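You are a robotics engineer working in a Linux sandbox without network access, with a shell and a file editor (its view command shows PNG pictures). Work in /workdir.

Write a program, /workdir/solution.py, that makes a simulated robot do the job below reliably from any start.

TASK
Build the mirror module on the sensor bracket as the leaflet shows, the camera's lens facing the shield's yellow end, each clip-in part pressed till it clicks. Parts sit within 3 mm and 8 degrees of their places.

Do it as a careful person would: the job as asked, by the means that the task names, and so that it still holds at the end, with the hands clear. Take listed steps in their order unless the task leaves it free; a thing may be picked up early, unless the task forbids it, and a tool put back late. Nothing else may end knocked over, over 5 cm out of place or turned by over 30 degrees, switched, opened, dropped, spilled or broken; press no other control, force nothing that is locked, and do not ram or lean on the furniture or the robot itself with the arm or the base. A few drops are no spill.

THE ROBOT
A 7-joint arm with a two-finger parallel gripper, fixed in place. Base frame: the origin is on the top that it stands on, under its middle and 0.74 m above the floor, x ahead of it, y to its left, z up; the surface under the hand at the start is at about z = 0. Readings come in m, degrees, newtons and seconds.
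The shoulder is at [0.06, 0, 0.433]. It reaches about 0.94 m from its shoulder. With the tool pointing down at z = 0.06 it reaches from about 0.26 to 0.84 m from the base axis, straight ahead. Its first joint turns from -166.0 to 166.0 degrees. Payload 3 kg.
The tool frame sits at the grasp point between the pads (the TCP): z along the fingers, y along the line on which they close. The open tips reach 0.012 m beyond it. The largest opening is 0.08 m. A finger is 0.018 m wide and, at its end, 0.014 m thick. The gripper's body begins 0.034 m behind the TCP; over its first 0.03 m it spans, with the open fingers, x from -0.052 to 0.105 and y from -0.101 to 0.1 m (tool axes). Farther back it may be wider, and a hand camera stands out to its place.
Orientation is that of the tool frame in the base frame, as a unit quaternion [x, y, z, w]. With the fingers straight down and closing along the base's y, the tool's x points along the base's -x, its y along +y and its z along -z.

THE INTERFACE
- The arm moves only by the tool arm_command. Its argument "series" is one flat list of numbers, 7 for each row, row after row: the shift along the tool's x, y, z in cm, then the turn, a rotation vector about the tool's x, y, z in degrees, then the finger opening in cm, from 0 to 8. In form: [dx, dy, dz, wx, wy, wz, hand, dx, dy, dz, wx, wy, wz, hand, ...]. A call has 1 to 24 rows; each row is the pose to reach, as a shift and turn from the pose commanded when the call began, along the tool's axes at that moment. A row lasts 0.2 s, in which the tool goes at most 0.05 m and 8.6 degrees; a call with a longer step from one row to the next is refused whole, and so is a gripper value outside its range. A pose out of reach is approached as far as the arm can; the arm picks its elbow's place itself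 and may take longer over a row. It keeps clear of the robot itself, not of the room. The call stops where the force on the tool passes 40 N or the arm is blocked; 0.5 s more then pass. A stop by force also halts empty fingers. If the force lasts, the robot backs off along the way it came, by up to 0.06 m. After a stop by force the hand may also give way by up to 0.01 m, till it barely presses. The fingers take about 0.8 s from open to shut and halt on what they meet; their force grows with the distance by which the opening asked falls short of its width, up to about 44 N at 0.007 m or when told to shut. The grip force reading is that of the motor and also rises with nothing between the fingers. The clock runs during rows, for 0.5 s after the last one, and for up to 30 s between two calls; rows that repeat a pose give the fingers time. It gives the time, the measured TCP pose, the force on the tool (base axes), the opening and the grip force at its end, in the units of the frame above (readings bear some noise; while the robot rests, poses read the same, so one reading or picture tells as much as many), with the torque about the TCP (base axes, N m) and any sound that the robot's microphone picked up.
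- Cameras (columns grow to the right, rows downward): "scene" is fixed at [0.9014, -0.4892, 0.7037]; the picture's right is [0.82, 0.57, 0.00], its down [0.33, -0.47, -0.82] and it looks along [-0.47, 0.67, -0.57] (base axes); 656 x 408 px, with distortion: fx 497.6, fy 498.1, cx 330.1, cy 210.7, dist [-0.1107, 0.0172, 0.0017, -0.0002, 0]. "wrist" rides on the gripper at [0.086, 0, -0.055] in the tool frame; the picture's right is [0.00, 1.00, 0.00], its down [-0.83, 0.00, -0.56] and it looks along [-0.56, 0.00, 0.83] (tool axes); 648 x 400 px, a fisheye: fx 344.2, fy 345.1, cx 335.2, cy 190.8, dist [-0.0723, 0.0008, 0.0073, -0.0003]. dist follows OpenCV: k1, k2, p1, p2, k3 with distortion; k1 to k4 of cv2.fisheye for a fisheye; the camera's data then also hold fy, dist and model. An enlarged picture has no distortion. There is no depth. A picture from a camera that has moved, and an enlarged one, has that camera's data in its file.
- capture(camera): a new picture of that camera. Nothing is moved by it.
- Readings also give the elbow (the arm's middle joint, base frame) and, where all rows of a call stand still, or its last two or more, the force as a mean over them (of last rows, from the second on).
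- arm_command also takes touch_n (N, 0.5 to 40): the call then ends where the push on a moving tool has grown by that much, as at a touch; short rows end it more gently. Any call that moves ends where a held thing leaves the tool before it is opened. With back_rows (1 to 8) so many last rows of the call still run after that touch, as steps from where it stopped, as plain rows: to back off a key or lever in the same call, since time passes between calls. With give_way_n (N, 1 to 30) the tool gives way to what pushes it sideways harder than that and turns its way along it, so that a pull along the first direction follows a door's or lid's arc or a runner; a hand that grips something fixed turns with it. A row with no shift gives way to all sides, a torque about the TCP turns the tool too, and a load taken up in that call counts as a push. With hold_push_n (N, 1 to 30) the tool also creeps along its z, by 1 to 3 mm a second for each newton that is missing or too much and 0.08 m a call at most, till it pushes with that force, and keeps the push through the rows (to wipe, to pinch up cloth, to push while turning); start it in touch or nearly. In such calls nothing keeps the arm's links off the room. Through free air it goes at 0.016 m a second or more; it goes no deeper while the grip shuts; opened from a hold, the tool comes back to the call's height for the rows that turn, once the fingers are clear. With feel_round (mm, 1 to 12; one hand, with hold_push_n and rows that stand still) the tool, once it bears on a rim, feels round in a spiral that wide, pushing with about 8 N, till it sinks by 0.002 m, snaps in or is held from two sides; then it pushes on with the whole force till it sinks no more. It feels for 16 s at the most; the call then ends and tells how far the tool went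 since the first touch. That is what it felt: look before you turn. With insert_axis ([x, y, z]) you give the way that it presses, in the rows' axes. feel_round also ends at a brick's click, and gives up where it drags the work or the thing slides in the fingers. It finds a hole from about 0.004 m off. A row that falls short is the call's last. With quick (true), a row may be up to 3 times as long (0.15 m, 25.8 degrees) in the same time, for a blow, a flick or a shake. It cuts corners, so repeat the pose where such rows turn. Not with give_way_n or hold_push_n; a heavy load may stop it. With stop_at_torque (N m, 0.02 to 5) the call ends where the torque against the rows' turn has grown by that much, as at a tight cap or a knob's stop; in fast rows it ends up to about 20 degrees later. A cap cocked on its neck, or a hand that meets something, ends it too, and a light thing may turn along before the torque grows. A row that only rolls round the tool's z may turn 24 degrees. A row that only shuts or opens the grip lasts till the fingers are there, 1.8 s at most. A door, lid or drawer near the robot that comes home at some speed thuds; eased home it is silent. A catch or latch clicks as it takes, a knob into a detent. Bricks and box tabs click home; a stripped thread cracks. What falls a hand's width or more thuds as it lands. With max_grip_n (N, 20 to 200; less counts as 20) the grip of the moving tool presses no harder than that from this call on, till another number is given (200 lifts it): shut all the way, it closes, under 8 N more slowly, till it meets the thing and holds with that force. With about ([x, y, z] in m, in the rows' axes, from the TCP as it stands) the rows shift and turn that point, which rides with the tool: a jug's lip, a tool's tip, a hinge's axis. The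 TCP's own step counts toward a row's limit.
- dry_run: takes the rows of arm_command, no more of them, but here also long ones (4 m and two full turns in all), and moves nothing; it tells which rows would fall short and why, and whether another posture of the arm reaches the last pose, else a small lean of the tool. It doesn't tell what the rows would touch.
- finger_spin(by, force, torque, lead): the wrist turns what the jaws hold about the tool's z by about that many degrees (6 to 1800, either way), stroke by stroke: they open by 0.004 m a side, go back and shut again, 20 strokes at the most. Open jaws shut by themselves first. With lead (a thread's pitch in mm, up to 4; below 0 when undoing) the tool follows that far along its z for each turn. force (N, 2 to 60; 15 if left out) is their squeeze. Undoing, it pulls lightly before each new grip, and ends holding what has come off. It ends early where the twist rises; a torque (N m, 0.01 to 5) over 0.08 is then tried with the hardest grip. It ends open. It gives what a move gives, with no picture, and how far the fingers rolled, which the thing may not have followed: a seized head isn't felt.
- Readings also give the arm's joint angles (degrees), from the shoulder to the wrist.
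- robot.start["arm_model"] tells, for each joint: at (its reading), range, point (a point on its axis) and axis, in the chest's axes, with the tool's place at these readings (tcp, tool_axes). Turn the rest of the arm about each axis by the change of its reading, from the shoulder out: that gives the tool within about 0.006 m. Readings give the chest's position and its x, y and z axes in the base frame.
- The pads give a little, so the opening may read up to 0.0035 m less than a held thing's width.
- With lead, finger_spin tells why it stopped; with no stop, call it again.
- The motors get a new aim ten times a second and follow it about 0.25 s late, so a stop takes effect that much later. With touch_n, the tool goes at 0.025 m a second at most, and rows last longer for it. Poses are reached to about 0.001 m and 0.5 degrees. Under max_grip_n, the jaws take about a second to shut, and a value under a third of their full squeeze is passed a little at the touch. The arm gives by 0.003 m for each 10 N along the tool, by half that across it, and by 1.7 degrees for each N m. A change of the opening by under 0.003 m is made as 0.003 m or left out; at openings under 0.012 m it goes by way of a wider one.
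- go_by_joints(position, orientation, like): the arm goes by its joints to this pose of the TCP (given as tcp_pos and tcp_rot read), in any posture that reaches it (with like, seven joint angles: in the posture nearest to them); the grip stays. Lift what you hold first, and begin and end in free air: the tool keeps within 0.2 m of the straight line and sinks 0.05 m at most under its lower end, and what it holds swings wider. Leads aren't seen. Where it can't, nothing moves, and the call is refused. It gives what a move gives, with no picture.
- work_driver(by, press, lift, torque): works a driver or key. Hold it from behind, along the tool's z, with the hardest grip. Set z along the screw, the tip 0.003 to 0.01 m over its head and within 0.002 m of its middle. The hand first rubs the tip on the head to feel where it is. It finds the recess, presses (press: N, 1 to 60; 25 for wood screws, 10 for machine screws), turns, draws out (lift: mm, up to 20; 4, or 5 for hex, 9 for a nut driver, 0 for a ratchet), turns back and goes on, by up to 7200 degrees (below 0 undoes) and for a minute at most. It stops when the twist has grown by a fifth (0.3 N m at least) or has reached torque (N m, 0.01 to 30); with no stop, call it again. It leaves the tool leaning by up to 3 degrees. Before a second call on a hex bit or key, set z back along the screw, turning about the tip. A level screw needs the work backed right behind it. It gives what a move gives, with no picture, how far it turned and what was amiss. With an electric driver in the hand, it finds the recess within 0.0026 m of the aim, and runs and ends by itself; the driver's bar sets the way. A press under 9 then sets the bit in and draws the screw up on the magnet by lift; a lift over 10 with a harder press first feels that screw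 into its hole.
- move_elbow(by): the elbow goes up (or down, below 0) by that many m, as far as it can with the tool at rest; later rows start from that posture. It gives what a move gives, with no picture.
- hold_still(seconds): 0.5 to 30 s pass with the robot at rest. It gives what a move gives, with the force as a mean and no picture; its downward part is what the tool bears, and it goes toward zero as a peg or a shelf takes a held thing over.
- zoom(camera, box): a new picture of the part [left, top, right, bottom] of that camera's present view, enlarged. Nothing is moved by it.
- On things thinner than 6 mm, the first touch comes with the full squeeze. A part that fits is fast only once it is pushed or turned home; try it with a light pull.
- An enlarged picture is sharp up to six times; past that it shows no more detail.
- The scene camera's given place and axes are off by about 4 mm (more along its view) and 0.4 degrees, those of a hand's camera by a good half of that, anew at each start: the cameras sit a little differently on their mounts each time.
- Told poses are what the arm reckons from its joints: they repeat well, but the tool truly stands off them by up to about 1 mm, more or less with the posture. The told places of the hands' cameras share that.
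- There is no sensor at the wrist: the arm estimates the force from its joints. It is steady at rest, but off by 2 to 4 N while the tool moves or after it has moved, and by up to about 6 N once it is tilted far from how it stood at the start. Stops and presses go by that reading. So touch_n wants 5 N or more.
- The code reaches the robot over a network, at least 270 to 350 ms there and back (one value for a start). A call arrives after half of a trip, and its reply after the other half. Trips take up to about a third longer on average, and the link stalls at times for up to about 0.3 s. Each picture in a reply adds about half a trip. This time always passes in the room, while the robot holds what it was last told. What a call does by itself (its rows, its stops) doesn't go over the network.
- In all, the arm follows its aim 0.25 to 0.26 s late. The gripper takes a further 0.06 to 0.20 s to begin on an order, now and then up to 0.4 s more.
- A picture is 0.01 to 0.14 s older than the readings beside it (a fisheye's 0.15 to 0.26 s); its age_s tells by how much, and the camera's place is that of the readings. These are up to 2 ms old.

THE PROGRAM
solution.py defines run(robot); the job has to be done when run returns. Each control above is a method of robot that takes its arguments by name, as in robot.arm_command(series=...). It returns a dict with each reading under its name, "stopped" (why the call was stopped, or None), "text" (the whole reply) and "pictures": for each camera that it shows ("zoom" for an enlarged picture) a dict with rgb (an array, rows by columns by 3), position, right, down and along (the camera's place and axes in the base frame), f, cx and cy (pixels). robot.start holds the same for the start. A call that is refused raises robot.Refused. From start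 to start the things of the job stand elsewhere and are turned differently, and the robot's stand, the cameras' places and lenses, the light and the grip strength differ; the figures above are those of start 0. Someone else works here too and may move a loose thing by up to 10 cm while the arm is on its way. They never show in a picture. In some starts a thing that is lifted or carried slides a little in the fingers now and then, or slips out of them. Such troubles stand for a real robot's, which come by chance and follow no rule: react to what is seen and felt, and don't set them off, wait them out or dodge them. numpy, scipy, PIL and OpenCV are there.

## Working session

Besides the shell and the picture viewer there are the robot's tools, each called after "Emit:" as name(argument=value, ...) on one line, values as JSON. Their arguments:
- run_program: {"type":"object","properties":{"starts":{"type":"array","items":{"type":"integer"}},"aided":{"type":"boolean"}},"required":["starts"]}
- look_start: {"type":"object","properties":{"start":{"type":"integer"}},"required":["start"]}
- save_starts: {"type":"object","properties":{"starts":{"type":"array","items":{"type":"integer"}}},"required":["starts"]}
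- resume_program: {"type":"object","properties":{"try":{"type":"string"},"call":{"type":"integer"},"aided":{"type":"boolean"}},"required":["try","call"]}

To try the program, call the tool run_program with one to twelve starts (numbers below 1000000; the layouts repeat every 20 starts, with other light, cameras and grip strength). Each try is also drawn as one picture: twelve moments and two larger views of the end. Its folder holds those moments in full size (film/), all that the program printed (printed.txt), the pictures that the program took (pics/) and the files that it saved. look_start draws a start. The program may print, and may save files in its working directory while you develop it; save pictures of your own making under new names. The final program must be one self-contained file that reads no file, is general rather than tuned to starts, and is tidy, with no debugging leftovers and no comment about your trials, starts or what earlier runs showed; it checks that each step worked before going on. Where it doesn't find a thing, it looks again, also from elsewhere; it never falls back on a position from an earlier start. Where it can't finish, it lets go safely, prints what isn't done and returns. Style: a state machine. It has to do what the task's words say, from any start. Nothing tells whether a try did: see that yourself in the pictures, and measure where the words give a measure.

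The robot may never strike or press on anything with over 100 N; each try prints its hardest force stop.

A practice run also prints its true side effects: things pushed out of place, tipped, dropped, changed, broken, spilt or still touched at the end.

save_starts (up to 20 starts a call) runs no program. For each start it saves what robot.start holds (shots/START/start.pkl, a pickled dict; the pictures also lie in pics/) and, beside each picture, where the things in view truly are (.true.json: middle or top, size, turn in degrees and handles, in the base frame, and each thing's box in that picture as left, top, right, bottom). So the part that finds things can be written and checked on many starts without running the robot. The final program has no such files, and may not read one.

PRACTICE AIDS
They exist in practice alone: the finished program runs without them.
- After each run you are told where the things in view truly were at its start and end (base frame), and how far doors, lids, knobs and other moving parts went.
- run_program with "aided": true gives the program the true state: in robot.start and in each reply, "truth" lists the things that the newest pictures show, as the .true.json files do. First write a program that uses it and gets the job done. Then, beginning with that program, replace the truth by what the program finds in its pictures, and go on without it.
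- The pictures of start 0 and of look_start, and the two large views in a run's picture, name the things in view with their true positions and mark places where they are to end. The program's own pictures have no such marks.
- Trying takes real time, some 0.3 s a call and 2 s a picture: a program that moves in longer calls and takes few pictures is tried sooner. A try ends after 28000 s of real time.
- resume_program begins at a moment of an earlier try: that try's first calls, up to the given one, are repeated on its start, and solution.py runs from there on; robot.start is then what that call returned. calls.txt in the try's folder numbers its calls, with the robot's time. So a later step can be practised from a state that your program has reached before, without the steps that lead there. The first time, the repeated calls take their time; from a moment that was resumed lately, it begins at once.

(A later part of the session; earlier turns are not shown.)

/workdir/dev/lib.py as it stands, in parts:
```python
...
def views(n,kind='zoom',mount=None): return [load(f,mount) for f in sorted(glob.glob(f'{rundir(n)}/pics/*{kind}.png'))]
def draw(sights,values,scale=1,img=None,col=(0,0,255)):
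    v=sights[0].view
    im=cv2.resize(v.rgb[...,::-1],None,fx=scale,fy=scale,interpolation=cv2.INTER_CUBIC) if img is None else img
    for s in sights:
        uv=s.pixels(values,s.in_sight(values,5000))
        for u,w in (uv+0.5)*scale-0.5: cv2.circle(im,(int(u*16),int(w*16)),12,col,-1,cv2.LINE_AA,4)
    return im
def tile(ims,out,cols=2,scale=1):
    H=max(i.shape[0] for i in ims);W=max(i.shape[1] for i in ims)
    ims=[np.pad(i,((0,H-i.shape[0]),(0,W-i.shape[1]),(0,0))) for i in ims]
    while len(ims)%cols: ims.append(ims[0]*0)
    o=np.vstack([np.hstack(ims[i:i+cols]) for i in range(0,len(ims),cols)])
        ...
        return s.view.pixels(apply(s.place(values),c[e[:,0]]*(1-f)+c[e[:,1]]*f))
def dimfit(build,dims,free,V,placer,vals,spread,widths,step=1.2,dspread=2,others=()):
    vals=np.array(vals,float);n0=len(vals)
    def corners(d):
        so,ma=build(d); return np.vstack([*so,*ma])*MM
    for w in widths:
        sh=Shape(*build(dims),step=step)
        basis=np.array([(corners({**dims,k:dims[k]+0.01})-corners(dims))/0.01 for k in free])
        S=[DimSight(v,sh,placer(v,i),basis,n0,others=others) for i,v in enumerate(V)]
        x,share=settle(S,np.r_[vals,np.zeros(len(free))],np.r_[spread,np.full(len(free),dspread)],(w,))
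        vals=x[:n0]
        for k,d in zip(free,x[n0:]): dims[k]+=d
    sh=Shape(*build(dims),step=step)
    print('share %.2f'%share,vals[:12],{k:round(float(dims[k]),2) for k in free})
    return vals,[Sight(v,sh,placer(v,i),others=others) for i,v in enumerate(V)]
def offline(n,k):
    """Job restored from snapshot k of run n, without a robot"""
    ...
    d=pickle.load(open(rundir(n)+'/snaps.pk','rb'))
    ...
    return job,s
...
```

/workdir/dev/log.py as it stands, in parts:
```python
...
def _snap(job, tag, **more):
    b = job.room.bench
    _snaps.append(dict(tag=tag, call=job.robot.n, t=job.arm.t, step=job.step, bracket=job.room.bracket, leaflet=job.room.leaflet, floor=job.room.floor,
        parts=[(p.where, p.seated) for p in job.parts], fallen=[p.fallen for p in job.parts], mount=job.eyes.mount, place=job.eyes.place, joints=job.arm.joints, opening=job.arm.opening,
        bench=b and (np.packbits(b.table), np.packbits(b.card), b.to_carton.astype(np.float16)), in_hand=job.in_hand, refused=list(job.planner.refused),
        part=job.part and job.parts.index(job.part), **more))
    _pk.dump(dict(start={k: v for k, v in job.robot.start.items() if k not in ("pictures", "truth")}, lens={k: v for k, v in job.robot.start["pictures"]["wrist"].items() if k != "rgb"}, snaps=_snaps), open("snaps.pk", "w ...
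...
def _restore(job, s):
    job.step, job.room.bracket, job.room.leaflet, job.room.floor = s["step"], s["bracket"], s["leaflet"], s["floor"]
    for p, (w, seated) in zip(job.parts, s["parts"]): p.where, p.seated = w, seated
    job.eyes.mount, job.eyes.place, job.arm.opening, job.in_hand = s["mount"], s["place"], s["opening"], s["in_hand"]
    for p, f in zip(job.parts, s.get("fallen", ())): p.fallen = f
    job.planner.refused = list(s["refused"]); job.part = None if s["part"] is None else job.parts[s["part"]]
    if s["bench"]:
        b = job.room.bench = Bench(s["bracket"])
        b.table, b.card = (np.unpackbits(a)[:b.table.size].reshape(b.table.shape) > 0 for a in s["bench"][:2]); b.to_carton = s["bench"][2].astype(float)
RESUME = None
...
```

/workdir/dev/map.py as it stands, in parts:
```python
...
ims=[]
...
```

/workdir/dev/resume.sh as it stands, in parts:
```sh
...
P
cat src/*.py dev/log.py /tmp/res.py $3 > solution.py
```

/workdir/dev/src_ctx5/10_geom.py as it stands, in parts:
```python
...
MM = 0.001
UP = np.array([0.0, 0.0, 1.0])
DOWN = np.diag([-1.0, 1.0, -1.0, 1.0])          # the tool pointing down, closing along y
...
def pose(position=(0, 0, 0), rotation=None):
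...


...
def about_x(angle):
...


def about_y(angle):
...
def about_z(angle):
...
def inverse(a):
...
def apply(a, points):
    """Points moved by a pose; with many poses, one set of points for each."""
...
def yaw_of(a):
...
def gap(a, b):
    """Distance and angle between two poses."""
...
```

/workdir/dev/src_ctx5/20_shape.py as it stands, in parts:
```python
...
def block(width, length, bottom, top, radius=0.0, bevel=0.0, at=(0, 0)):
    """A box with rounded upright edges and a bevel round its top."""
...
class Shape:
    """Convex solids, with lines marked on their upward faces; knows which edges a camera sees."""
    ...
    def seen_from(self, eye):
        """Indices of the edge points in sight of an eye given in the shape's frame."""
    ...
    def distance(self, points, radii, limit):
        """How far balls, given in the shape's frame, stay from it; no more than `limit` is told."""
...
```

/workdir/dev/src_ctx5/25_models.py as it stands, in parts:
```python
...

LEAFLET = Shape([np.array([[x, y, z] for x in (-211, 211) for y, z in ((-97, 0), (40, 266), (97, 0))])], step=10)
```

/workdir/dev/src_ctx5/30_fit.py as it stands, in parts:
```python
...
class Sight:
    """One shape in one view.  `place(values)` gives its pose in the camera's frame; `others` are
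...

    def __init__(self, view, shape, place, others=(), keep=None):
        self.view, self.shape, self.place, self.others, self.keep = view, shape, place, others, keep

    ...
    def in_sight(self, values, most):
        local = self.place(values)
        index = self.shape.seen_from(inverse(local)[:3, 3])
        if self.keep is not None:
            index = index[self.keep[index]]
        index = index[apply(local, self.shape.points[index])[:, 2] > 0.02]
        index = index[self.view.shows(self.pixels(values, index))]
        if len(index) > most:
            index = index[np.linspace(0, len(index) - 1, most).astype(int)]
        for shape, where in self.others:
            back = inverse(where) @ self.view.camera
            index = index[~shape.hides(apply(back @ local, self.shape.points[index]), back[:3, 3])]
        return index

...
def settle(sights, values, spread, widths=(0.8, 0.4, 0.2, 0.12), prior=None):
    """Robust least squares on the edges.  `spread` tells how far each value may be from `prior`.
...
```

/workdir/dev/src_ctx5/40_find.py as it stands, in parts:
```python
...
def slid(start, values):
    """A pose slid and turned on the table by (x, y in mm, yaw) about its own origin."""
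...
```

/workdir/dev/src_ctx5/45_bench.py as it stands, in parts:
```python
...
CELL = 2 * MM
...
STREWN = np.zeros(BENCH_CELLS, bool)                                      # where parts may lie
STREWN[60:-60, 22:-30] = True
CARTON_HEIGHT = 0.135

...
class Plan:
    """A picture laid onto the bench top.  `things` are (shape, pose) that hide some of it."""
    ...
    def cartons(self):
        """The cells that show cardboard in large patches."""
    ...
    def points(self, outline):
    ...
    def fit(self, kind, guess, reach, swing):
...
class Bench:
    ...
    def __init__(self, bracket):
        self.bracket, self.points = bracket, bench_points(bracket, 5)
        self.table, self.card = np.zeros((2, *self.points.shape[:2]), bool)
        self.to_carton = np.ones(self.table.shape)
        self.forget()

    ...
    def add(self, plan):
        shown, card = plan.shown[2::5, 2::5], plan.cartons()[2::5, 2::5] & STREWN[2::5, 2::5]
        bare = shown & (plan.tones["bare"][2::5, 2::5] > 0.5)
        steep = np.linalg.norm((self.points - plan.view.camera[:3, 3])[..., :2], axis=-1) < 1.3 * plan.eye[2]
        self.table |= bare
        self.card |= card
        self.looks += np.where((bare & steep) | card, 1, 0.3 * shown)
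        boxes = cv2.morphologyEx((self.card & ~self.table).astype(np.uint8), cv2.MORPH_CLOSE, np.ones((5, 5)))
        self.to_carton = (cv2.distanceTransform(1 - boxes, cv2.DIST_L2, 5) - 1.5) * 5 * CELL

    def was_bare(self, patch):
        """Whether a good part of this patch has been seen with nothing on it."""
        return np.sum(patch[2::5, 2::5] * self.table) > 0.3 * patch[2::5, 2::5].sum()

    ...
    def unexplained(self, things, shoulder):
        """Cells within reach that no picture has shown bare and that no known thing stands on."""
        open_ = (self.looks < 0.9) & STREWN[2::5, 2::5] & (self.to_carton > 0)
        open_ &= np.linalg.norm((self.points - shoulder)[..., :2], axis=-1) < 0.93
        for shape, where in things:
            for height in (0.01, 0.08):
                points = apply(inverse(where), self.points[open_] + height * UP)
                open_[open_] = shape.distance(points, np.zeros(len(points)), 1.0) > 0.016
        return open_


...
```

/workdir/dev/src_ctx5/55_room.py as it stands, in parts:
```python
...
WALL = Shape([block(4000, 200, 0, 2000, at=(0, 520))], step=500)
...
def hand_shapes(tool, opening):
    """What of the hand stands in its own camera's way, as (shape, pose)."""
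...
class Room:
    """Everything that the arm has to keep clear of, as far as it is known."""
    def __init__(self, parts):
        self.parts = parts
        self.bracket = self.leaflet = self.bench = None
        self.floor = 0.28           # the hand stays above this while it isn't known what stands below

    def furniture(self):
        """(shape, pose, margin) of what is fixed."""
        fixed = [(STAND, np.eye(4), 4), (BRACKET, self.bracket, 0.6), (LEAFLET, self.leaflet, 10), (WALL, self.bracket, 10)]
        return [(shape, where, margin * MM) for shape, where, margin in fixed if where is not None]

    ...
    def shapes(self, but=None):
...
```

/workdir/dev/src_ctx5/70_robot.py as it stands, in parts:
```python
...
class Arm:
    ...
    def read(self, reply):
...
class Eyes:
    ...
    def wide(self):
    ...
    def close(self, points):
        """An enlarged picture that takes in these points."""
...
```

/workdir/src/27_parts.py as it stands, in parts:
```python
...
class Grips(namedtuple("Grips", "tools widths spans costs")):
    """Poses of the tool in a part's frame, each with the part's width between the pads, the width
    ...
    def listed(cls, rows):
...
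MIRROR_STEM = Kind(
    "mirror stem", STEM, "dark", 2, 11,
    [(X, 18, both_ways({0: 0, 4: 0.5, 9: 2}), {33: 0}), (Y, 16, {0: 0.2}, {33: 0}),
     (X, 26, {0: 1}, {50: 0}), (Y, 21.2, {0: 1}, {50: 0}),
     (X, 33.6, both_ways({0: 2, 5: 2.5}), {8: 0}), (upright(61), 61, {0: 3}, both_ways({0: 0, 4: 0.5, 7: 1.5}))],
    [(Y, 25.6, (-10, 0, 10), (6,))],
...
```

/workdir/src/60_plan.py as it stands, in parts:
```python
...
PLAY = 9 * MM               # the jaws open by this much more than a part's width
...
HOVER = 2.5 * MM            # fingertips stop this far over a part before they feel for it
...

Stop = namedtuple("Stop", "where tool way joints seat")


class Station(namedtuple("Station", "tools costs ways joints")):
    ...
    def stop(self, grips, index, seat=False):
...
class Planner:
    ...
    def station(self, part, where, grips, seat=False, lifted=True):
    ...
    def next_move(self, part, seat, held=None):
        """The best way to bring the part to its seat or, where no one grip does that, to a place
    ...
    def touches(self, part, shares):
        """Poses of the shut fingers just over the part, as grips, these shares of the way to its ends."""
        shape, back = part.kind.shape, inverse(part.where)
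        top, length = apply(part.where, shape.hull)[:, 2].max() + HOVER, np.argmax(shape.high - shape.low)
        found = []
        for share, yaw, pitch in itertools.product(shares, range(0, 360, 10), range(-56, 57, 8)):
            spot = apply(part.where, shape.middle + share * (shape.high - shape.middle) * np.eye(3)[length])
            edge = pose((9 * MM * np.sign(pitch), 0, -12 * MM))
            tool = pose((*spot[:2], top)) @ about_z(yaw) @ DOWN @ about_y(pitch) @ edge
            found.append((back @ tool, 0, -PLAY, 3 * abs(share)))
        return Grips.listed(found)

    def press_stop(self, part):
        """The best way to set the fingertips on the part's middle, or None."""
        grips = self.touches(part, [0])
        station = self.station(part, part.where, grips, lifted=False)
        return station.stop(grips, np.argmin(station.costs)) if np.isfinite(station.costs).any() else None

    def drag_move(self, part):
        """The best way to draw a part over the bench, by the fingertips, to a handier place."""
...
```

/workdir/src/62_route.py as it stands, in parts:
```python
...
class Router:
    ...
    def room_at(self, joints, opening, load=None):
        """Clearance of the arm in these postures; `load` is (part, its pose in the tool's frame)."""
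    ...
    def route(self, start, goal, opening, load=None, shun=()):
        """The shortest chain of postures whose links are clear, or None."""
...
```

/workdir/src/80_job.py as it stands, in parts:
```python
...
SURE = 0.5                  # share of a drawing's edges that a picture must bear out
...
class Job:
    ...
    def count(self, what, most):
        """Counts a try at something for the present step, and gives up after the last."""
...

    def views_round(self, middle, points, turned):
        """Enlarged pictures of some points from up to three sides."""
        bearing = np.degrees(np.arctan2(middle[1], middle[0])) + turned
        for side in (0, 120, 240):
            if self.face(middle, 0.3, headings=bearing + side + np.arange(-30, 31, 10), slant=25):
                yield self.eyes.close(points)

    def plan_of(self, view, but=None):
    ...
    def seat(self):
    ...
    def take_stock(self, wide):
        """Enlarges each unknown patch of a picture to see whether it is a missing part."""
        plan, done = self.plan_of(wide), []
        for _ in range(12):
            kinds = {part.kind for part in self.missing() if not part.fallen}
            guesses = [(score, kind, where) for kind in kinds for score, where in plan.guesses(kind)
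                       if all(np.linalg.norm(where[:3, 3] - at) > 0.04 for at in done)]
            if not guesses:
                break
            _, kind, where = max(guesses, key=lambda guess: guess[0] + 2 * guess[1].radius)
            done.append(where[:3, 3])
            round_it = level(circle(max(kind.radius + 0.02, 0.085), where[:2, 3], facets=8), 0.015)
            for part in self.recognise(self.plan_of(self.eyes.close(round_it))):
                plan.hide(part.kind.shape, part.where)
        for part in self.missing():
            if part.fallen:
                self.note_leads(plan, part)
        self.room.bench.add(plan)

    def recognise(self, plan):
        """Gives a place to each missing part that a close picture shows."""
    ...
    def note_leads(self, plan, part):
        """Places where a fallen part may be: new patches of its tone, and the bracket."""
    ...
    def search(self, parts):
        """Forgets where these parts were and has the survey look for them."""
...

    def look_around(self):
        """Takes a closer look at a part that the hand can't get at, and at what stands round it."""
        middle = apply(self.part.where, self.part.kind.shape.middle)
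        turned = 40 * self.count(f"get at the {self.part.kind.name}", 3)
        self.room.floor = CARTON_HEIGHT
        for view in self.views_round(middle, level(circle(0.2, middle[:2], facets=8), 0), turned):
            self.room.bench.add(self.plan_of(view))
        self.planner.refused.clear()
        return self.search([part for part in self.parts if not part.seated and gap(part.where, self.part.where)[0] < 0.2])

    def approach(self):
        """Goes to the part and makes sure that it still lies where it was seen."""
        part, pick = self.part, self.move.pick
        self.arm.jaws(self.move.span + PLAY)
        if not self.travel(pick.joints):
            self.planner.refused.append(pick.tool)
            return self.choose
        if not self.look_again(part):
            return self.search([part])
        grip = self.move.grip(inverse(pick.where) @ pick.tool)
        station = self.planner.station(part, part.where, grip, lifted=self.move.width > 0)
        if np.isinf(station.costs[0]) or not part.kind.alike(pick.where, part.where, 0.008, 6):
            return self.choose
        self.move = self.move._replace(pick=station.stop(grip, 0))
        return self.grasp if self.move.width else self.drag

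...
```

View /workdir/runs/024_start16/film.png

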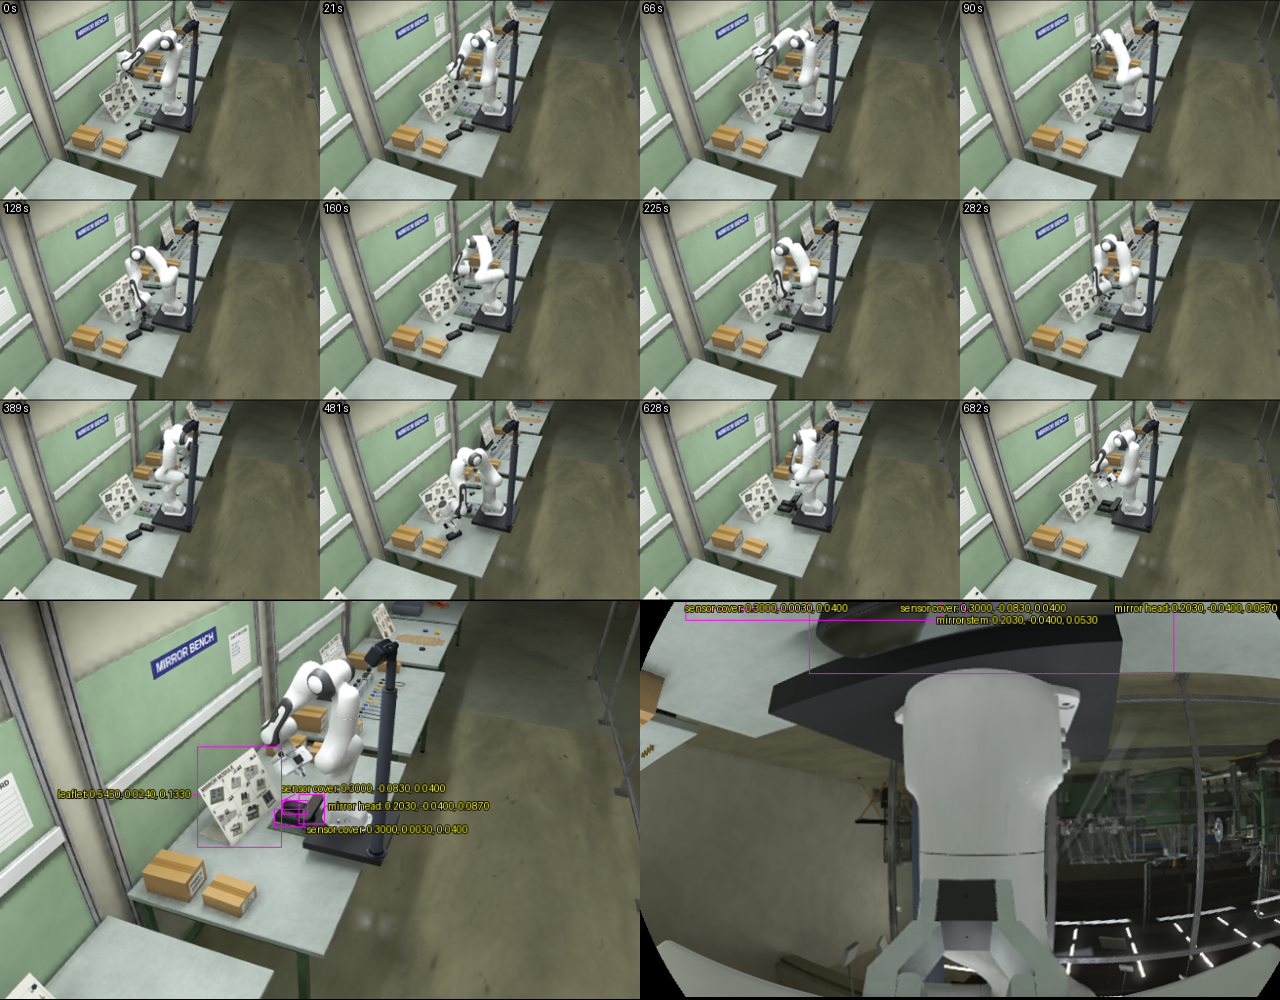

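```bash
cd /workdir && tail -62 runs/024_start15/log.txt | cut -c1-150; python3 dev/map.py m.png 24.15:19 24.15:22
```

```text
 336 == sensor cover: cost 0.0 w 56 lean 0 > 0 seat True tilt 0 > 0
 344   look [0.83, 0.08, 0.83, 0.1] 0.83
 344     moved [ 0.57 -0.   -0.09] 0.0
 353   grasp off [ 0.44 -0.03 -0.39] width 55.4
 363   in hand 0.84 [-0.3   0.19  0.2 ] [-0.05 -0.15  0.06] snap 11
 363   seat 0.67 [ 0.07  0.36 -0.24] [0.02 0.1  0.04]
 368   over [ 0.21 -0.78  8.53] [ 0.08 -0.07 -0.04]
 370   press [ 0.01 -0.18  1.93] [1.  1.9 1.1] 0
 372   press [ 0.21 -0.28  1.73] [-1.3  3.6  7.9] 0
 374   press [ 0.31 -0.18  1.73] [-2.7  2.7 12.5] 0
 376   press [ 0.31 -0.28  1.53] [-4.3  3.6 17.3] 0
 379   press [-0.29  0.02  0.53] [-6.5  6.1 21.8] 1
 385   seat 0.73 [0.03 0.27 0.13] [0.17 0.03 0.04]
 385   check 0.86 [0.09 0.15 0.21] [-0.18 -0.   -0.  ]
 385 -- snap 12 call 188
 385 == sensor cover: cost 0.6 w 0 lean 24 > 24 seat False tilt 0 > 0
 392   look [0.96, 0.15, 0.96, 0.15] 0.96
 392     moved [ 0.3   0.37 -0.01] 0.0
 402   drag touch [ 0.6  -0.57 -2.71] [-2.2  1.7 -1.4]
 407   drag end [ 1.89 -0.09 -2.72] [-1.2  0.7  6.8]
 411   look [0.96, 0.13, 0.97, 0.13] 0.96
 411     moved [ 1.19  0.36 -0.08] 0.0
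 411 -- snap 13 call 199
 411 == sensor cover: cost 0.0 w 56 lean 0 > 0 seat True tilt 0 > 0
 419   look [0.95, 0.13, 0.95, 0.13] 0.95
 419     moved [-0.41 -0.53  0.14] 0.0
 429   grasp off [-0.18 -0.23  0.36] width 55.4
 442   in hand 0.82 [ 0.08  0.23 -0.51] [ 0.   -0.19  0.1 ] snap 14
 442   seat 0.80 [ 0.56  0.31 -0.02] [ 0.01 -0.05  0.08]
 448   over [-0.07  0.13  8.24] [-0.11  0.13 -0.04]
 450   press [-0.27  0.13  1.44] [-1.2  0.1  3.5] 0
 452   press [-0.17 -0.07  1.34] [-2.8  1.1  9.7] 0
 454   press [-0.17 -0.37  1.24] [-4.2  2.3 15. ] 0
 456   press [-0.37 -0.07  0.34] [-2.8  2.3 17. ] 1
 462   seat 0.87 [0.01 0.11 0.22] [ 0.08 -0.11  0.05]
 462   check 0.86 [-0.04  0.03  0.23] [-0.1   0.08 -0.03]
 462 -- snap 15 call 223
 486 survey: 4858 open, worth 1.00, missing ['mirror stem']
 490    mirror stem=0.72
 490    
 490 survey: 3405 open, worth 1.00, missing []
 490 -- snap 16 call 239
 512 survey: 4862 open, worth 1.00, missing ['mirror stem']
 516    mirror stem=0.72
 516    
 516 survey: 3405 open, worth 1.00, missing []
 516 -- snap 17 call 254
 539 survey: 4866 open, worth 1.00, missing ['mirror stem']
 542    mirror stem=0.73
 542    
 542 survey: 3402 open, worth 1.00, missing []
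 542 -- snap 18 call 269
 542 Traceback (most recent call last):
  File "solution.py", line 1771, in run
    state = state()
  File "solution.py", line 2025, in look_around
    turned = 40 * self.count(f"get at the {self.part.kind.name}", 3)
                  ~~~~~~~~~~^^^^^^^^^^^^^^^^^^^^^^^^^^^^^^^^^^^^^^^^
  File "solution.py", line 1785, in count
    raise Stuck(f"too many tries to {what}")
<run_path>.Stuck: too many tries to get at the mirror stem
Traceback (most recent call last):
  File "/workdir/dev/map.py", line 5, in <module>
    n,k=a.split(':'); job,s=offline(n,int(k)); b=job.room.bench
                            ~~~~~~~^^^^^^^^^^
  File "<string>", line 61, in offline
IndexError: list index out of range
```

View /workdir/pics/m.png

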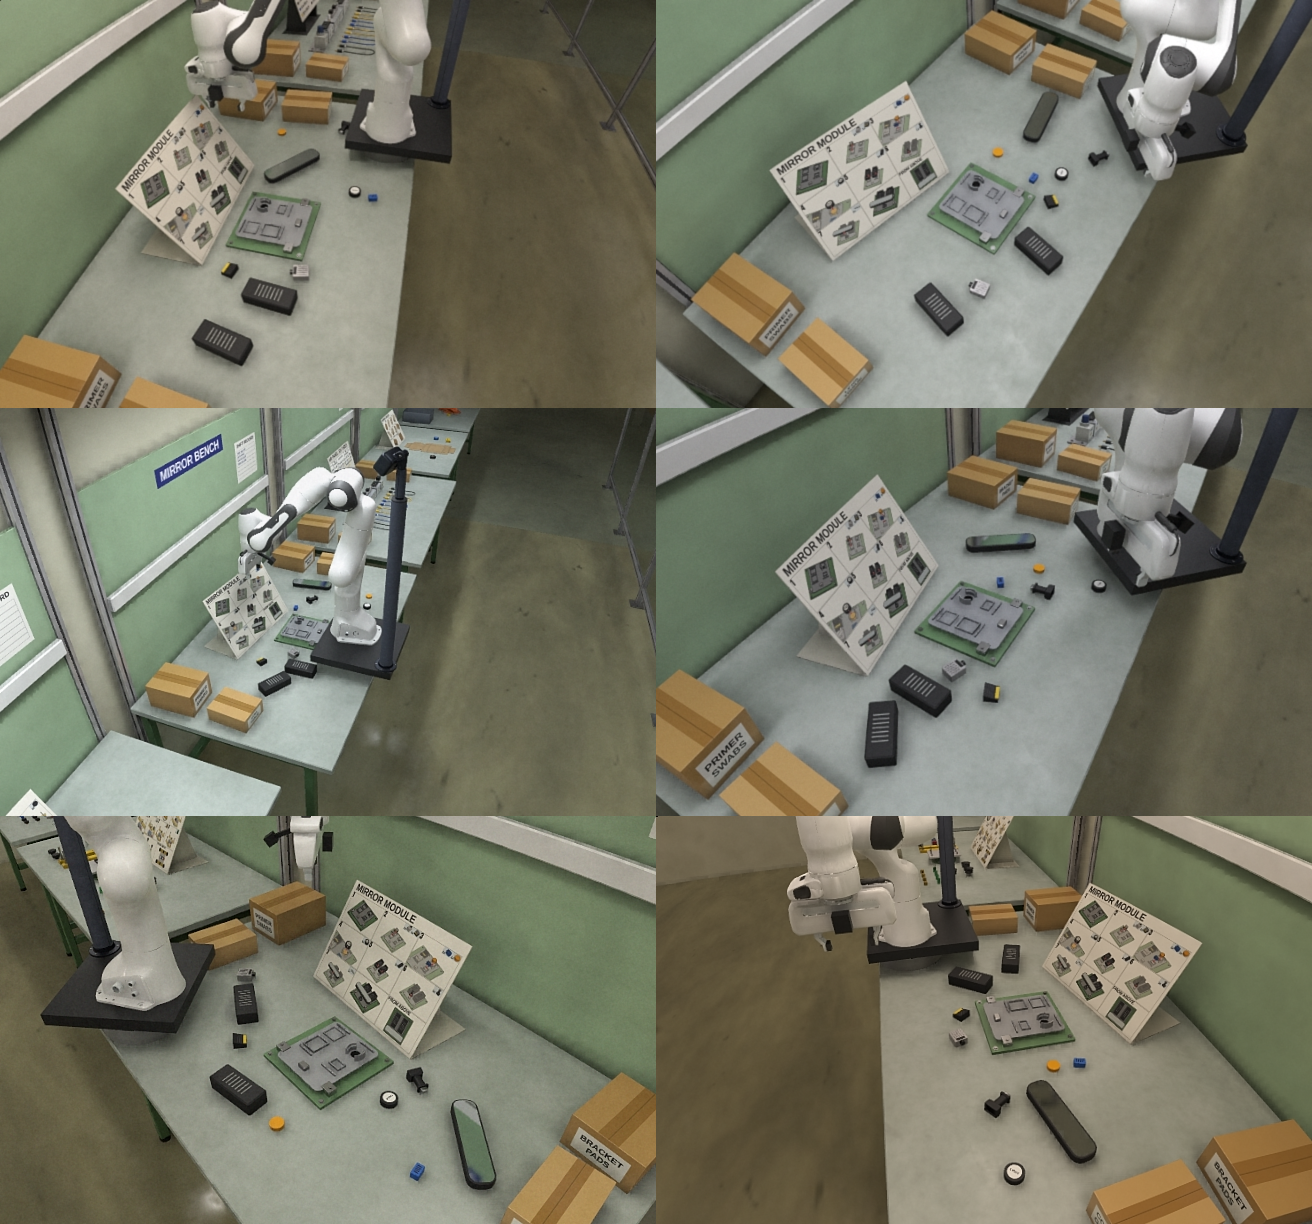

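```bash
cd /workdir && python3 - <<'E'
def sub(f,a,b,n=1):
    s=open(f).read(); assert s.count(a)==n,(f,a,s.count(a)); open(f,'w').write(s.replace(a,b))
f='src/60_plan.py'
s=open(f).read()
a=s.index("        shape, back = part.kind.shape, inverse(part.where)"); b=s.index("    def press_stop")
s=s[:a]+'''        shape = part.kind.shape
        top, length = apply(part.where, shape.hull)[:, 2].max() + HOVER, np.argmax(shape.high - shape.low)
        found = []
        for share in shares:
            spot = apply(part.where, shape.middle + share * (shape.high - shape.middle) * np.eye(3)[length])
            tools = inverse(part.where) @ pose((*spot[:2], top)) @ TIPS
            found += [(tool, 0, -PLAY, 3 * abs(share) + cost) for tool, cost in zip(tools, 2 * np.abs(TIPS[:, 2, 1]))]
        return Grips.listed(found)

'''+s[b:]
s=s.replace('''

Stop = namedtuple(''','''

def tip_poses():
    """Poses of the shut hand, leaning every way, with the lowest spot of its fingertips at the origin."""
    found = []
    for yaw, pitch, roll in itertools.product(range(0, 360, 12), range(-56, 57, 8), (0, -12, 12, -24, 24)):
        tool = about_z(yaw) @ DOWN @ about_x(roll) @ about_y(pitch)
        found.append(tool @ pose(np.sign(tool[2, :3].round(3)) * [9, 14, 12] * MM))
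    return np.array(found)


TIPS = tip_poses()
Stop = namedtuple(''')
open(f,'w').write(s)
sub(f,'''        station = self.station(part, part.where, grips, lifted=False)
        return station.stop(grips, np.argmin(station.costs)) if''','''        station = self.station(part, part.where, grips, lifted=False)
        return station.stop(grips, np.argmin(station.costs + grips.costs)) if''')
E
cat > dev/t28.py <<'E'
exec(open('/workdir/dev/lib.py').read())
import time
for run,k in (('23.15',18),('24.15',15),('24.15',18)):
  job,s=offline(run,k)
  part=[p for p in job.parts if p.kind is MIRROR_STEM][0]
  P=job.planner; job.room.floor=1.5*MM
  for h in (0.135,0.12):
    CARTON_HEIGHT=h; t=time.time()
    g=P.touches(part,(0,.4,-.4,.75,-.75)); d=P.station(part,part.where,g,lifted=False)
    t=time.time(); dm=P.drag_move(part)
    print(h,np.isfinite(d.costs).sum(),d.costs.min(),dm and (dm.cost,(dm.put.where-dm.pick.where)[:2,3]),time.time()-t)
    for mv in (dm,):
        if mv: print('   route',job.router.route(job.arm.joints,mv.pick.joints,mv.span+PLAY) is not None, job.router.room_at(mv.pick.joints[None],mv.span+PLAY), mv.pick.tool[:3,2], mv.pick.tool[:3,1], mv.pick.way, mv.pick.joints)
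print(apply(TIPS,np.array([[x,y,12] for x in (-9,9) for y in (-14,14)])*MM)[...,2].min(axis=1).round(5).ptp() if hasattr(np.ndarray,'ptp') else np.ptp(apply(TIPS,np.array([[x,y,12] for x in (-9,9) for y in (-14,14)])*MM)[...,2].min(axis=1)))
E
OMP_NUM_THREADS=1 python3 dev/t28.py; python3 dev/map.py m.png 24.15:15 24.15:18
```

```text
0.135 27 1.5789010474162755 (np.float64(1.5789010474162755), array([ 0.05 , -0.087])) 1.1627554893493652
   route True [0.006] [-0.327  0.443 -0.835] [-0.909  0.095  0.407] [ 0.023 -0.031  0.058] [ -85.811   16.34   -11.919  166.116  -42.103   29.608 -134.327]
0.12 37 1.5117006427809396 (np.float64(1.5789010474162755), array([ 0.05 , -0.087])) 1.0310213565826416
   route True [0.015] [-0.327  0.443 -0.835] [-0.909  0.095  0.407] [ 0.023 -0.031  0.058] [ -85.811   16.34   -11.919  166.116  -42.103   29.608 -134.327]
0.135 21 1.5639836679309778 (np.float64(1.5639836679309778), array([ 0.05 , -0.087])) 1.0498604774475098
   route True [0.002] [-0.327  0.443 -0.835] [-0.909  0.095  0.407] [ 0.023 -0.031  0.058] [ -85.769   16.361  -11.9    166.042  -41.974   29.649 -134.405]
0.12 31 1.4966056473382514 (np.float64(1.5639836679309778), array([ 0.05 , -0.087])) 1.060025930404663
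   route True [0.015] [-0.327  0.443 -0.835] [-0.909  0.095  0.407] [ 0.023 -0.031  0.058] [ -85.769   16.361  -11.9    166.042  -41.974   29.649 -134.405]
0.135 0 inf None 1.0265886783599854
0.12 0 inf None 1.0777318477630615Traceback (most recent call last):
  File "/workdir/dev/t28.py", line 14, in <module>
    print(apply(TIPS,np.array([[x,y,12] for x in (-9,9) for y in (-14,14)])*MM)[...,2].min(axis=1).round(5).ptp() if hasattr(np.ndarray,'ptp') else np.ptp(apply(TIPS,np.array([[x,y,12] for x in (-9,9) for y in (-14,14)])*MM)[...,2].min(axis=1)))
          ^^^^^^^^^^^^^^^^^^^^^^^^^^^^^^^^^^^^^^^^^^^^^^^^^^^^^^^^^^^^^^^^^^^^^^^^^^^^^^^^^^^^^^^^^^^^^^^^^^^^^
AttributeError: `ptp` was removed from the ndarray class in NumPy 2.0. Use np.ptp(arr, ...) instead.
```

View /workdir/pics/m.png

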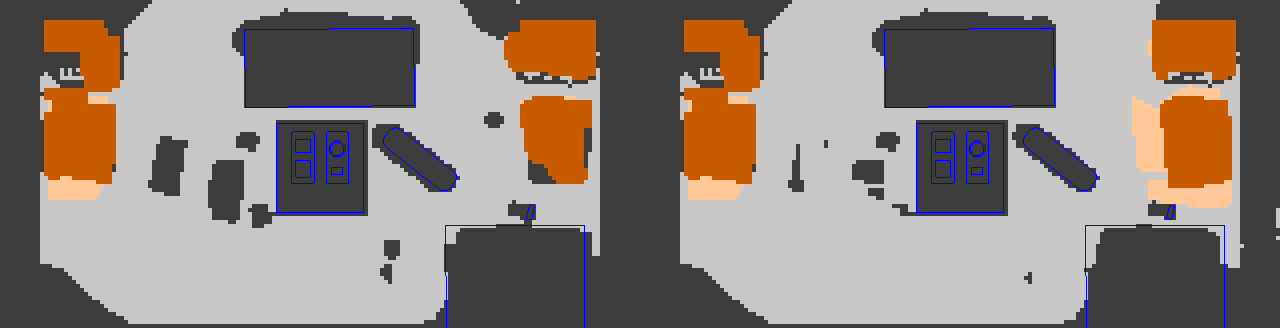

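```bash
cd /workdir && python3 - <<'E'
def sub(f,a,b,n=1):
    s=open(f).read(); assert s.count(a)==n,(f,a,s.count(a)); open(f,'w').write(s.replace(a,b))
f='src/30_fit.py'
sub(f,"others=(), keep=None):","others=()):")
sub(f,"self.view, self.shape, self.place, self.others, self.keep = view, shape, place, others, keep","self.view, self.shape, self.place, self.others = view, shape, place, others")
sub(f,"""        index = self.shape.seen_from(inverse(local)[:3, 3])
        if self.keep is not None:
            index = index[self.keep[index]]
""","""        index = self.shape.seen_from(np.linalg.inv(local)[:3, 3])
""")
E
cat > dev/t29.py <<'E'
exec(open('/workdir/dev/lib.py').read())
import time
CUBE = Shape([block(100, 100, 0, 100)], step=2)
def fit_carton(plans, outline):
    middle, size, yaw = cv2.minAreaRect(outline[:, :2].astype(np.float32))
    start = pose((*middle, 0)) @ about_z(yaw)
    def placer(view):
        back = inverse(view.camera)
        return lambda values: back @ slid(start, values) @ np.diag([*values[3:] / 100, 1])
    sights = [Sight(plan.view, CUBE, placer(plan.view), plan.things) for plan in plans]
    guesses = [np.r_[0, 0, 0, np.divide(size, MM), height] for height in range(50, 140, 12)]
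    fits=[settle(sights, guess, (10, 10, 5, 20, 20, 10), (8, 5, 3, 1.5, 0.8), guess) for guess in guesses]
    print(np.round(size,3),[(round(v[5]),round(s,2)) for v,s in fits])
    values, share = max(fits,key=lambda f:f[1])
    return Shape([block(*values[3:5], 0, values[5])], step=50), slid(start, values), share, sights, values
if __name__=='__main__':
    job,s=offline('24.15',18); b=job.room.bench
    V=views('24.15','zoom',s['mount'])[-12:]; V=[v for v in V if v.focal[0]<700][:3]
    print([(v.name,v.focal[0].round(),v.camera[:3,3]) for v in V])
    plans=[Plan(v,job.room.bracket,job.room.shapes()+hand_shapes(v.told@inverse(s['place']),0.062)) for v in V]
    boxes=cv2.morphologyEx((b.card&~b.table).astype(np.uint8),cv2.MORPH_CLOSE,np.ones((5,5))); boxes=cv2.morphologyEx(boxes,cv2.MORPH_OPEN,np.ones((5,5)))
    outs=[b.points[c[:,0,1],c[:,0,0]] for c in cv2.findContours(boxes,cv2.RETR_EXTERNAL,cv2.CHAIN_APPROX_NONE)[0]]
    o=min(outs,key=lambda o:np.linalg.norm(o-[-.04,-.17,0],axis=1).min())
    t=time.time(); sh,w,share,S,val=fit_carton(plans,o); print(val,w[:2,3],yaw_of(w),share,time.time()-t)
    tile([draw([x],val) for x in S],'m.png',3,0.7)
    part=[p for p in job.parts if p.kind is MIRROR_STEM][0]; P=job.planner; job.room.floor=1.5*MM
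    b.to_carton[:]=1
    f0=Room.furniture
    for m in (8,4):
        Room.furniture=lambda self: f0(self)+[(sh,w,m*MM)]
        g=P.touches(part,(0,.4,-.4,.75,-.75)); d=P.station(part,part.where,g,lifted=False); dm=P.drag_move(part); mv=P.next_move(part,job.seat())
        print(np.isfinite(d.costs).sum(),dm and (dm.cost,(dm.put.where-dm.pick.where)[:2,3]),mv and mv.cost)
E
OMP_NUM_THREADS=1 python3 dev/t29.py
```

```text
[('266_zoom', np.float64(391.0), array([-0.041, -0.169,  0.315])), ('271_zoom', np.float64(382.0), array([-0.127, -0.366,  0.225])), ('275_zoom', np.float64(434.0), array([-0.04 , -0.169,  0.316]))]
[0.2  0.14] [(74, 0.73), (74, 0.73), (74, 0.73), (74, 0.72), (75, 0.71), (75, 0.71), (111, 0.41), (147, 0.32)]
[ 12.862   8.332   5.29  177.178 119.683  74.391] [-0.121 -0.329] 95.14497613528384 0.7333773528437241 0.8077254295349121
13 (np.float64(1.6060059943304763), array([ 0.05 , -0.087])) None
31 (np.float64(2.1356872925147603), array([ 0.026, -0.097])) None
```

View /workdir/pics/m.png

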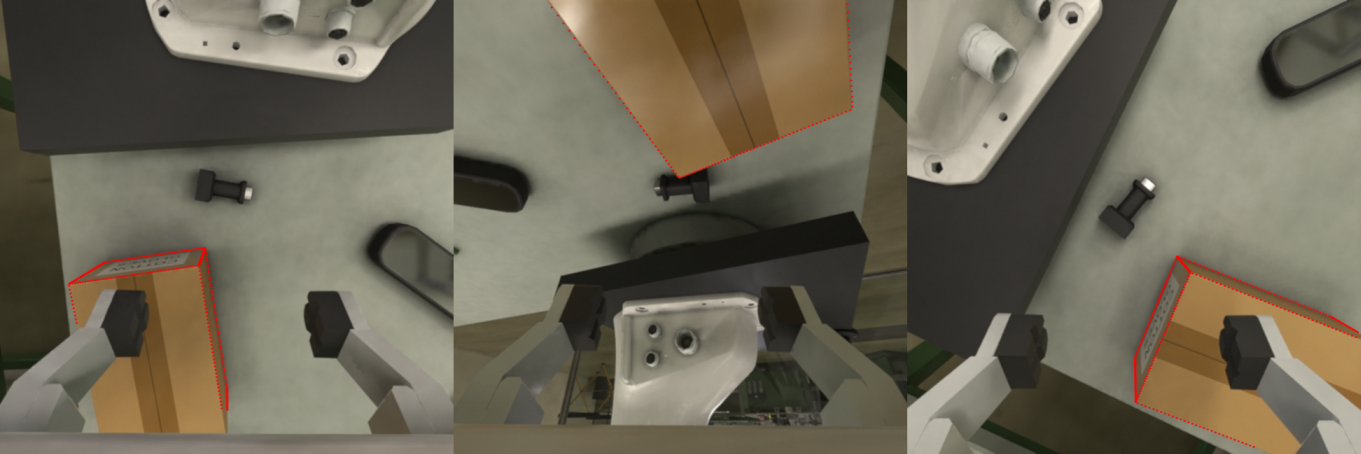

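```bash
cd /workdir && python3 - <<'E'
def sub(f,a,b,n=1):
    s=open(f).read(); assert s.count(a)==n,(f,a,s.count(a)); open(f,'w').write(s.replace(a,b))
sub('src/25_models.py',"\nLEAFLET = ","\nCUBE = Shape([block(100, 100, 0, 100)], step=2)\nLEAFLET = ")
f='src/45_bench.py'
sub(f,"CARTON_HEIGHT = 0.135","CARTON_HEIGHT = 0.13                                                      # allowed for a carton till it is measured")
sub(f,'''        self.to_carton = np.ones(self.table.shape)
''','''        self.to_carton, self.cartons = np.ones(self.table.shape), []
''')
sub(f,'''        boxes = cv2.morphologyEx((self.card & ~self.table).astype(np.uint8), cv2.MORPH_CLOSE, np.ones((5, 5)))
        self.to_carton = (cv2.distanceTransform(1 - boxes, cv2.DIST_L2, 5) - 1.5) * 5 * CELL
''','''
    def clear_of(self, cells, things):
        """Those of some cells on which none of these things stands."""
        cells = cells.copy()
        for (shape, where), height in itertools.product(things, (0.01, 0.08)):
            points = apply(inverse(where), self.points[cells] + height * UP)
            cells[cells] = shape.distance(points, np.zeros(len(points)), 1.0) > 0.016
        return cells

    def outline_cartons(self, things):
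        """Takes cardboard that isn't one of the known things for cartons."""
        boxes = self.clear_of(self.card & ~self.table, things).astype(np.uint8)
        for operation in (cv2.MORPH_CLOSE, cv2.MORPH_OPEN):
            boxes = cv2.morphologyEx(boxes, operation, np.ones((5, 5)))
        outlines = cv2.findContours(boxes, cv2.RETR_EXTERNAL, cv2.CHAIN_APPROX_NONE)[0]
        for outline in outlines:
            whole = cv2.fillConvexPoly(0 * boxes, np.rint(cv2.boxPoints(cv2.minAreaRect(outline))).astype(int), 1)
            boxes |= self.clear_of((whole > 0) & ~self.table, things)
        self.cartons = [self.points[outline[:, 0, 1], outline[:, 0, 0]] for outline in outlines]
        self.to_carton = (cv2.distanceTransform(1 - boxes, cv2.DIST_L2, 5) - 1.5) * 5 * CELL
''')
sub(f,'''        open_ &= np.linalg.norm((self.points - shoulder)[..., :2], axis=-1) < 0.93
        for shape, where in things:
            for height in (0.01, 0.08):
                points = apply(inverse(where), self.points[open_] + height * UP)
                open_[open_] = shape.distance(points, np.zeros(len(points)), 1.0) > 0.016
        return open_
''','''        return self.clear_of(open_ & (np.linalg.norm((self.points - shoulder)[..., :2], axis=-1) < 0.93), things)


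def fit_carton(plans, outline):
    """The shape and pose of a carton with about this outline, and the share of its edges that is borne out."""
    middle, size, yaw = cv2.minAreaRect(outline[:, :2].astype(np.float32))
    start = pose((*middle, 0)) @ about_z(yaw)

    def placer(view):
        back = inverse(view.camera)
        return lambda values: back @ slid(start, values) @ np.diag([*values[3:] / 100, 1])

    sights = [Sight(plan.view, CUBE, placer(plan.view), plan.things) for plan in plans]
    guesses = [np.r_[0, 0, 0, np.divide(size, MM), height] for height in range(50, 150, 12)]
    fits = [settle(sights, guess, (10, 10, 5, 20, 20, 10), (8, 5, 3, 1.5, 0.8), guess) for guess in guesses]
    values, share = max(fits, key=lambda fit: fit[1])
    return Shape([block(*values[3:5], 0, values[5])], step=10), slid(start, values), share
''')
f='src/55_room.py'
sub(f,'''        self.floor = 0.28 ''','''        self.cartons = []           # (shape, pose) of those that have been measured
        self.floor = 0.28 ''')
sub(f,'''(WALL, self.bracket, 10)]
''','''(WALL, self.bracket, 10),
                 *[(shape, where, 4) for shape, where in self.cartons]]
''')
f='src/80_job.py'
sub(f,'''    def views_round(self, middle, points, turned):
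        """Enlarged pictures of some points from up to three sides."""''','''    def views_round(self, middle, points, turned):
        """Pictures from up to three sides, enlarged if there are points that they are to take in."""''')
sub(f,"                yield self.eyes.close(points)","                yield self.eyes.wide() if points is None else self.eyes.close(points)")
sub(f,'''                self.note_leads(plan, part)
        self.room.bench.add(plan)
''','''                self.note_leads(plan, part)
        self.room.bench.add(plan)
        self.room.bench.outline_cartons(self.room.shapes())
''')
s=open(f).read()
a=s.index("    def look_around(self):"); b=s.index("    def approach(self):")
s=s[:a]+'''    def look_around(self):
        """Takes a closer look at a part that the hand can't get at, and measures the cartons near it."""
        room, middle = self.room, self.part.where[:3, 3]
        turned = 40 * self.count(f"get at the {self.part.kind.name}", 4)
        room.floor = CARTON_HEIGHT
        near = [outline.mean(axis=0) for outline in room.bench.cartons if np.linalg.norm(outline - middle, axis=1).min() < 0.25]
        plans = [self.plan_of(view) for view in self.views_round(np.mean([middle, *near], axis=0), None, turned)]
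        for plan in plans:
            room.bench.add(plan)
        room.bench.outline_cartons(room.shapes())
        for outline in room.bench.cartons if len(plans) > 1 else ():
            if np.linalg.norm(outline - middle, axis=1).min() < 0.25:
                shape, where, share = fit_carton(plans, outline)
                self.say(f"  carton {share:.2f} {where[:2, 3]} {shape.high - shape.low}")  #dbg
                room.cartons += [(shape, where)] * (share > SURE)
        self.planner.refused.clear()
        return self.search([part for part in self.parts if not part.seated and gap(part.where, self.part.where)[0] < 0.2])

'''+s[b:]
open(f,'w').write(s)
f='dev/log.py'
sub(f,"part=job.part and","cartons=[(c.high-c.low,w) for c,w in job.room.cartons], part=job.part and")
sub(f,"b.to_carton = s[\"bench\"][2].astype(float)","job.room.cartons = [(Shape([block(*d[:2]/MM, 0, d[2]/MM)], step=10), w) for d, w in s.get('cartons', ())]; b.outline_cartons(job.room.shapes())")
E
python3 dev/map.py m.png 24.15:15 24.16:3 24.17:3 24.18:3 24.19:3 23.13:2; dev/resume.sh 24.15 15
```

```text
call 223 t 462.2
```

View /workdir/pics/m.png

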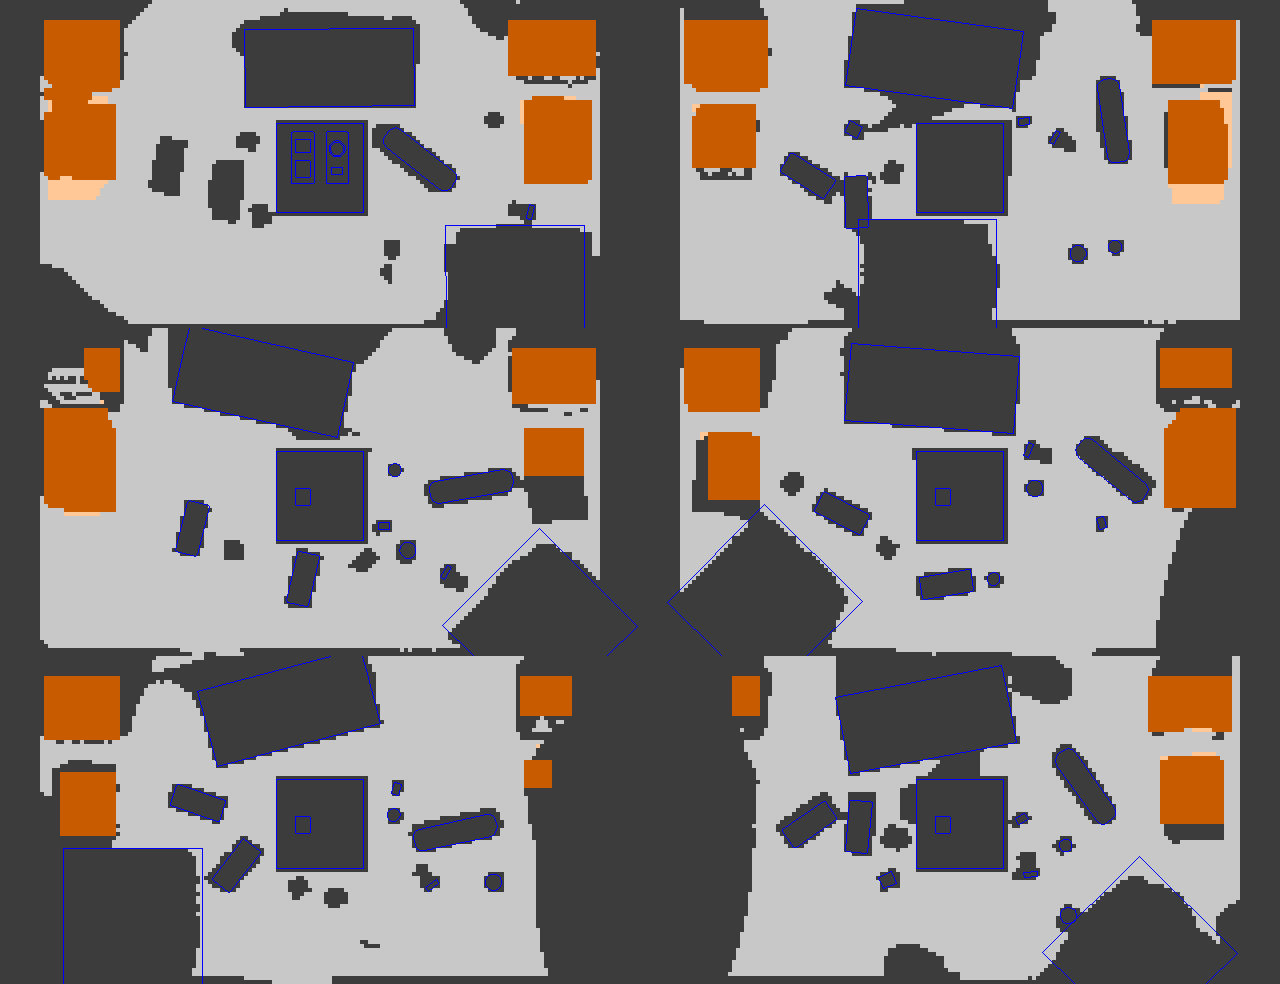

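```bash
cd /workdir && python3 - <<'E'
def sub(f,a,b,n=1):
    s=open(f).read(); assert s.count(a)==n,(f,a,s.count(a)); open(f,'w').write(s.replace(a,b))
f='src/45_bench.py'
s=open(f).read()
a=s.index("    def outline_cartons"); b=s.index("    def was_bare")
s=s[:a]+'''    def outline_cartons(self, things):
        """Cardboard that isn't one of the known things counts as a carton, and so does what is unseen next to it."""
        unknown = self.clear_of(~self.table, things)
        boxes = (self.card & unknown).astype(np.uint8)
        for operation in (cv2.MORPH_CLOSE, cv2.MORPH_OPEN):
            boxes = cv2.morphologyEx(boxes, operation, np.ones((5, 5)))
        outlines = cv2.findContours(boxes, cv2.RETR_EXTERNAL, cv2.CHAIN_APPROX_NONE)[0]
        self.cartons = [self.points[outline[:, 0, 1], outline[:, 0, 0]] for outline in outlines]
        for _ in range(10):
            boxes |= cv2.dilate(boxes, np.ones((3, 3))) & unknown
        self.to_carton = (cv2.distanceTransform(1 - boxes, cv2.DIST_L2, 5) - 1.5) * 5 * CELL

'''+s[b:]
open(f,'w').write(s)
sub(f,"& STREWN[2::5, 2::5] & (self.to_carton > 0)","& STREWN[2::5, 2::5] & (self.table | ~self.card)")
E
python3 dev/map.py m.png 24.15:15 24.16:3 24.17:3 24.18:3 24.19:3 23.13:2; dev/resume.sh 24.15 15
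```

```text
call 223 t 462.2
```

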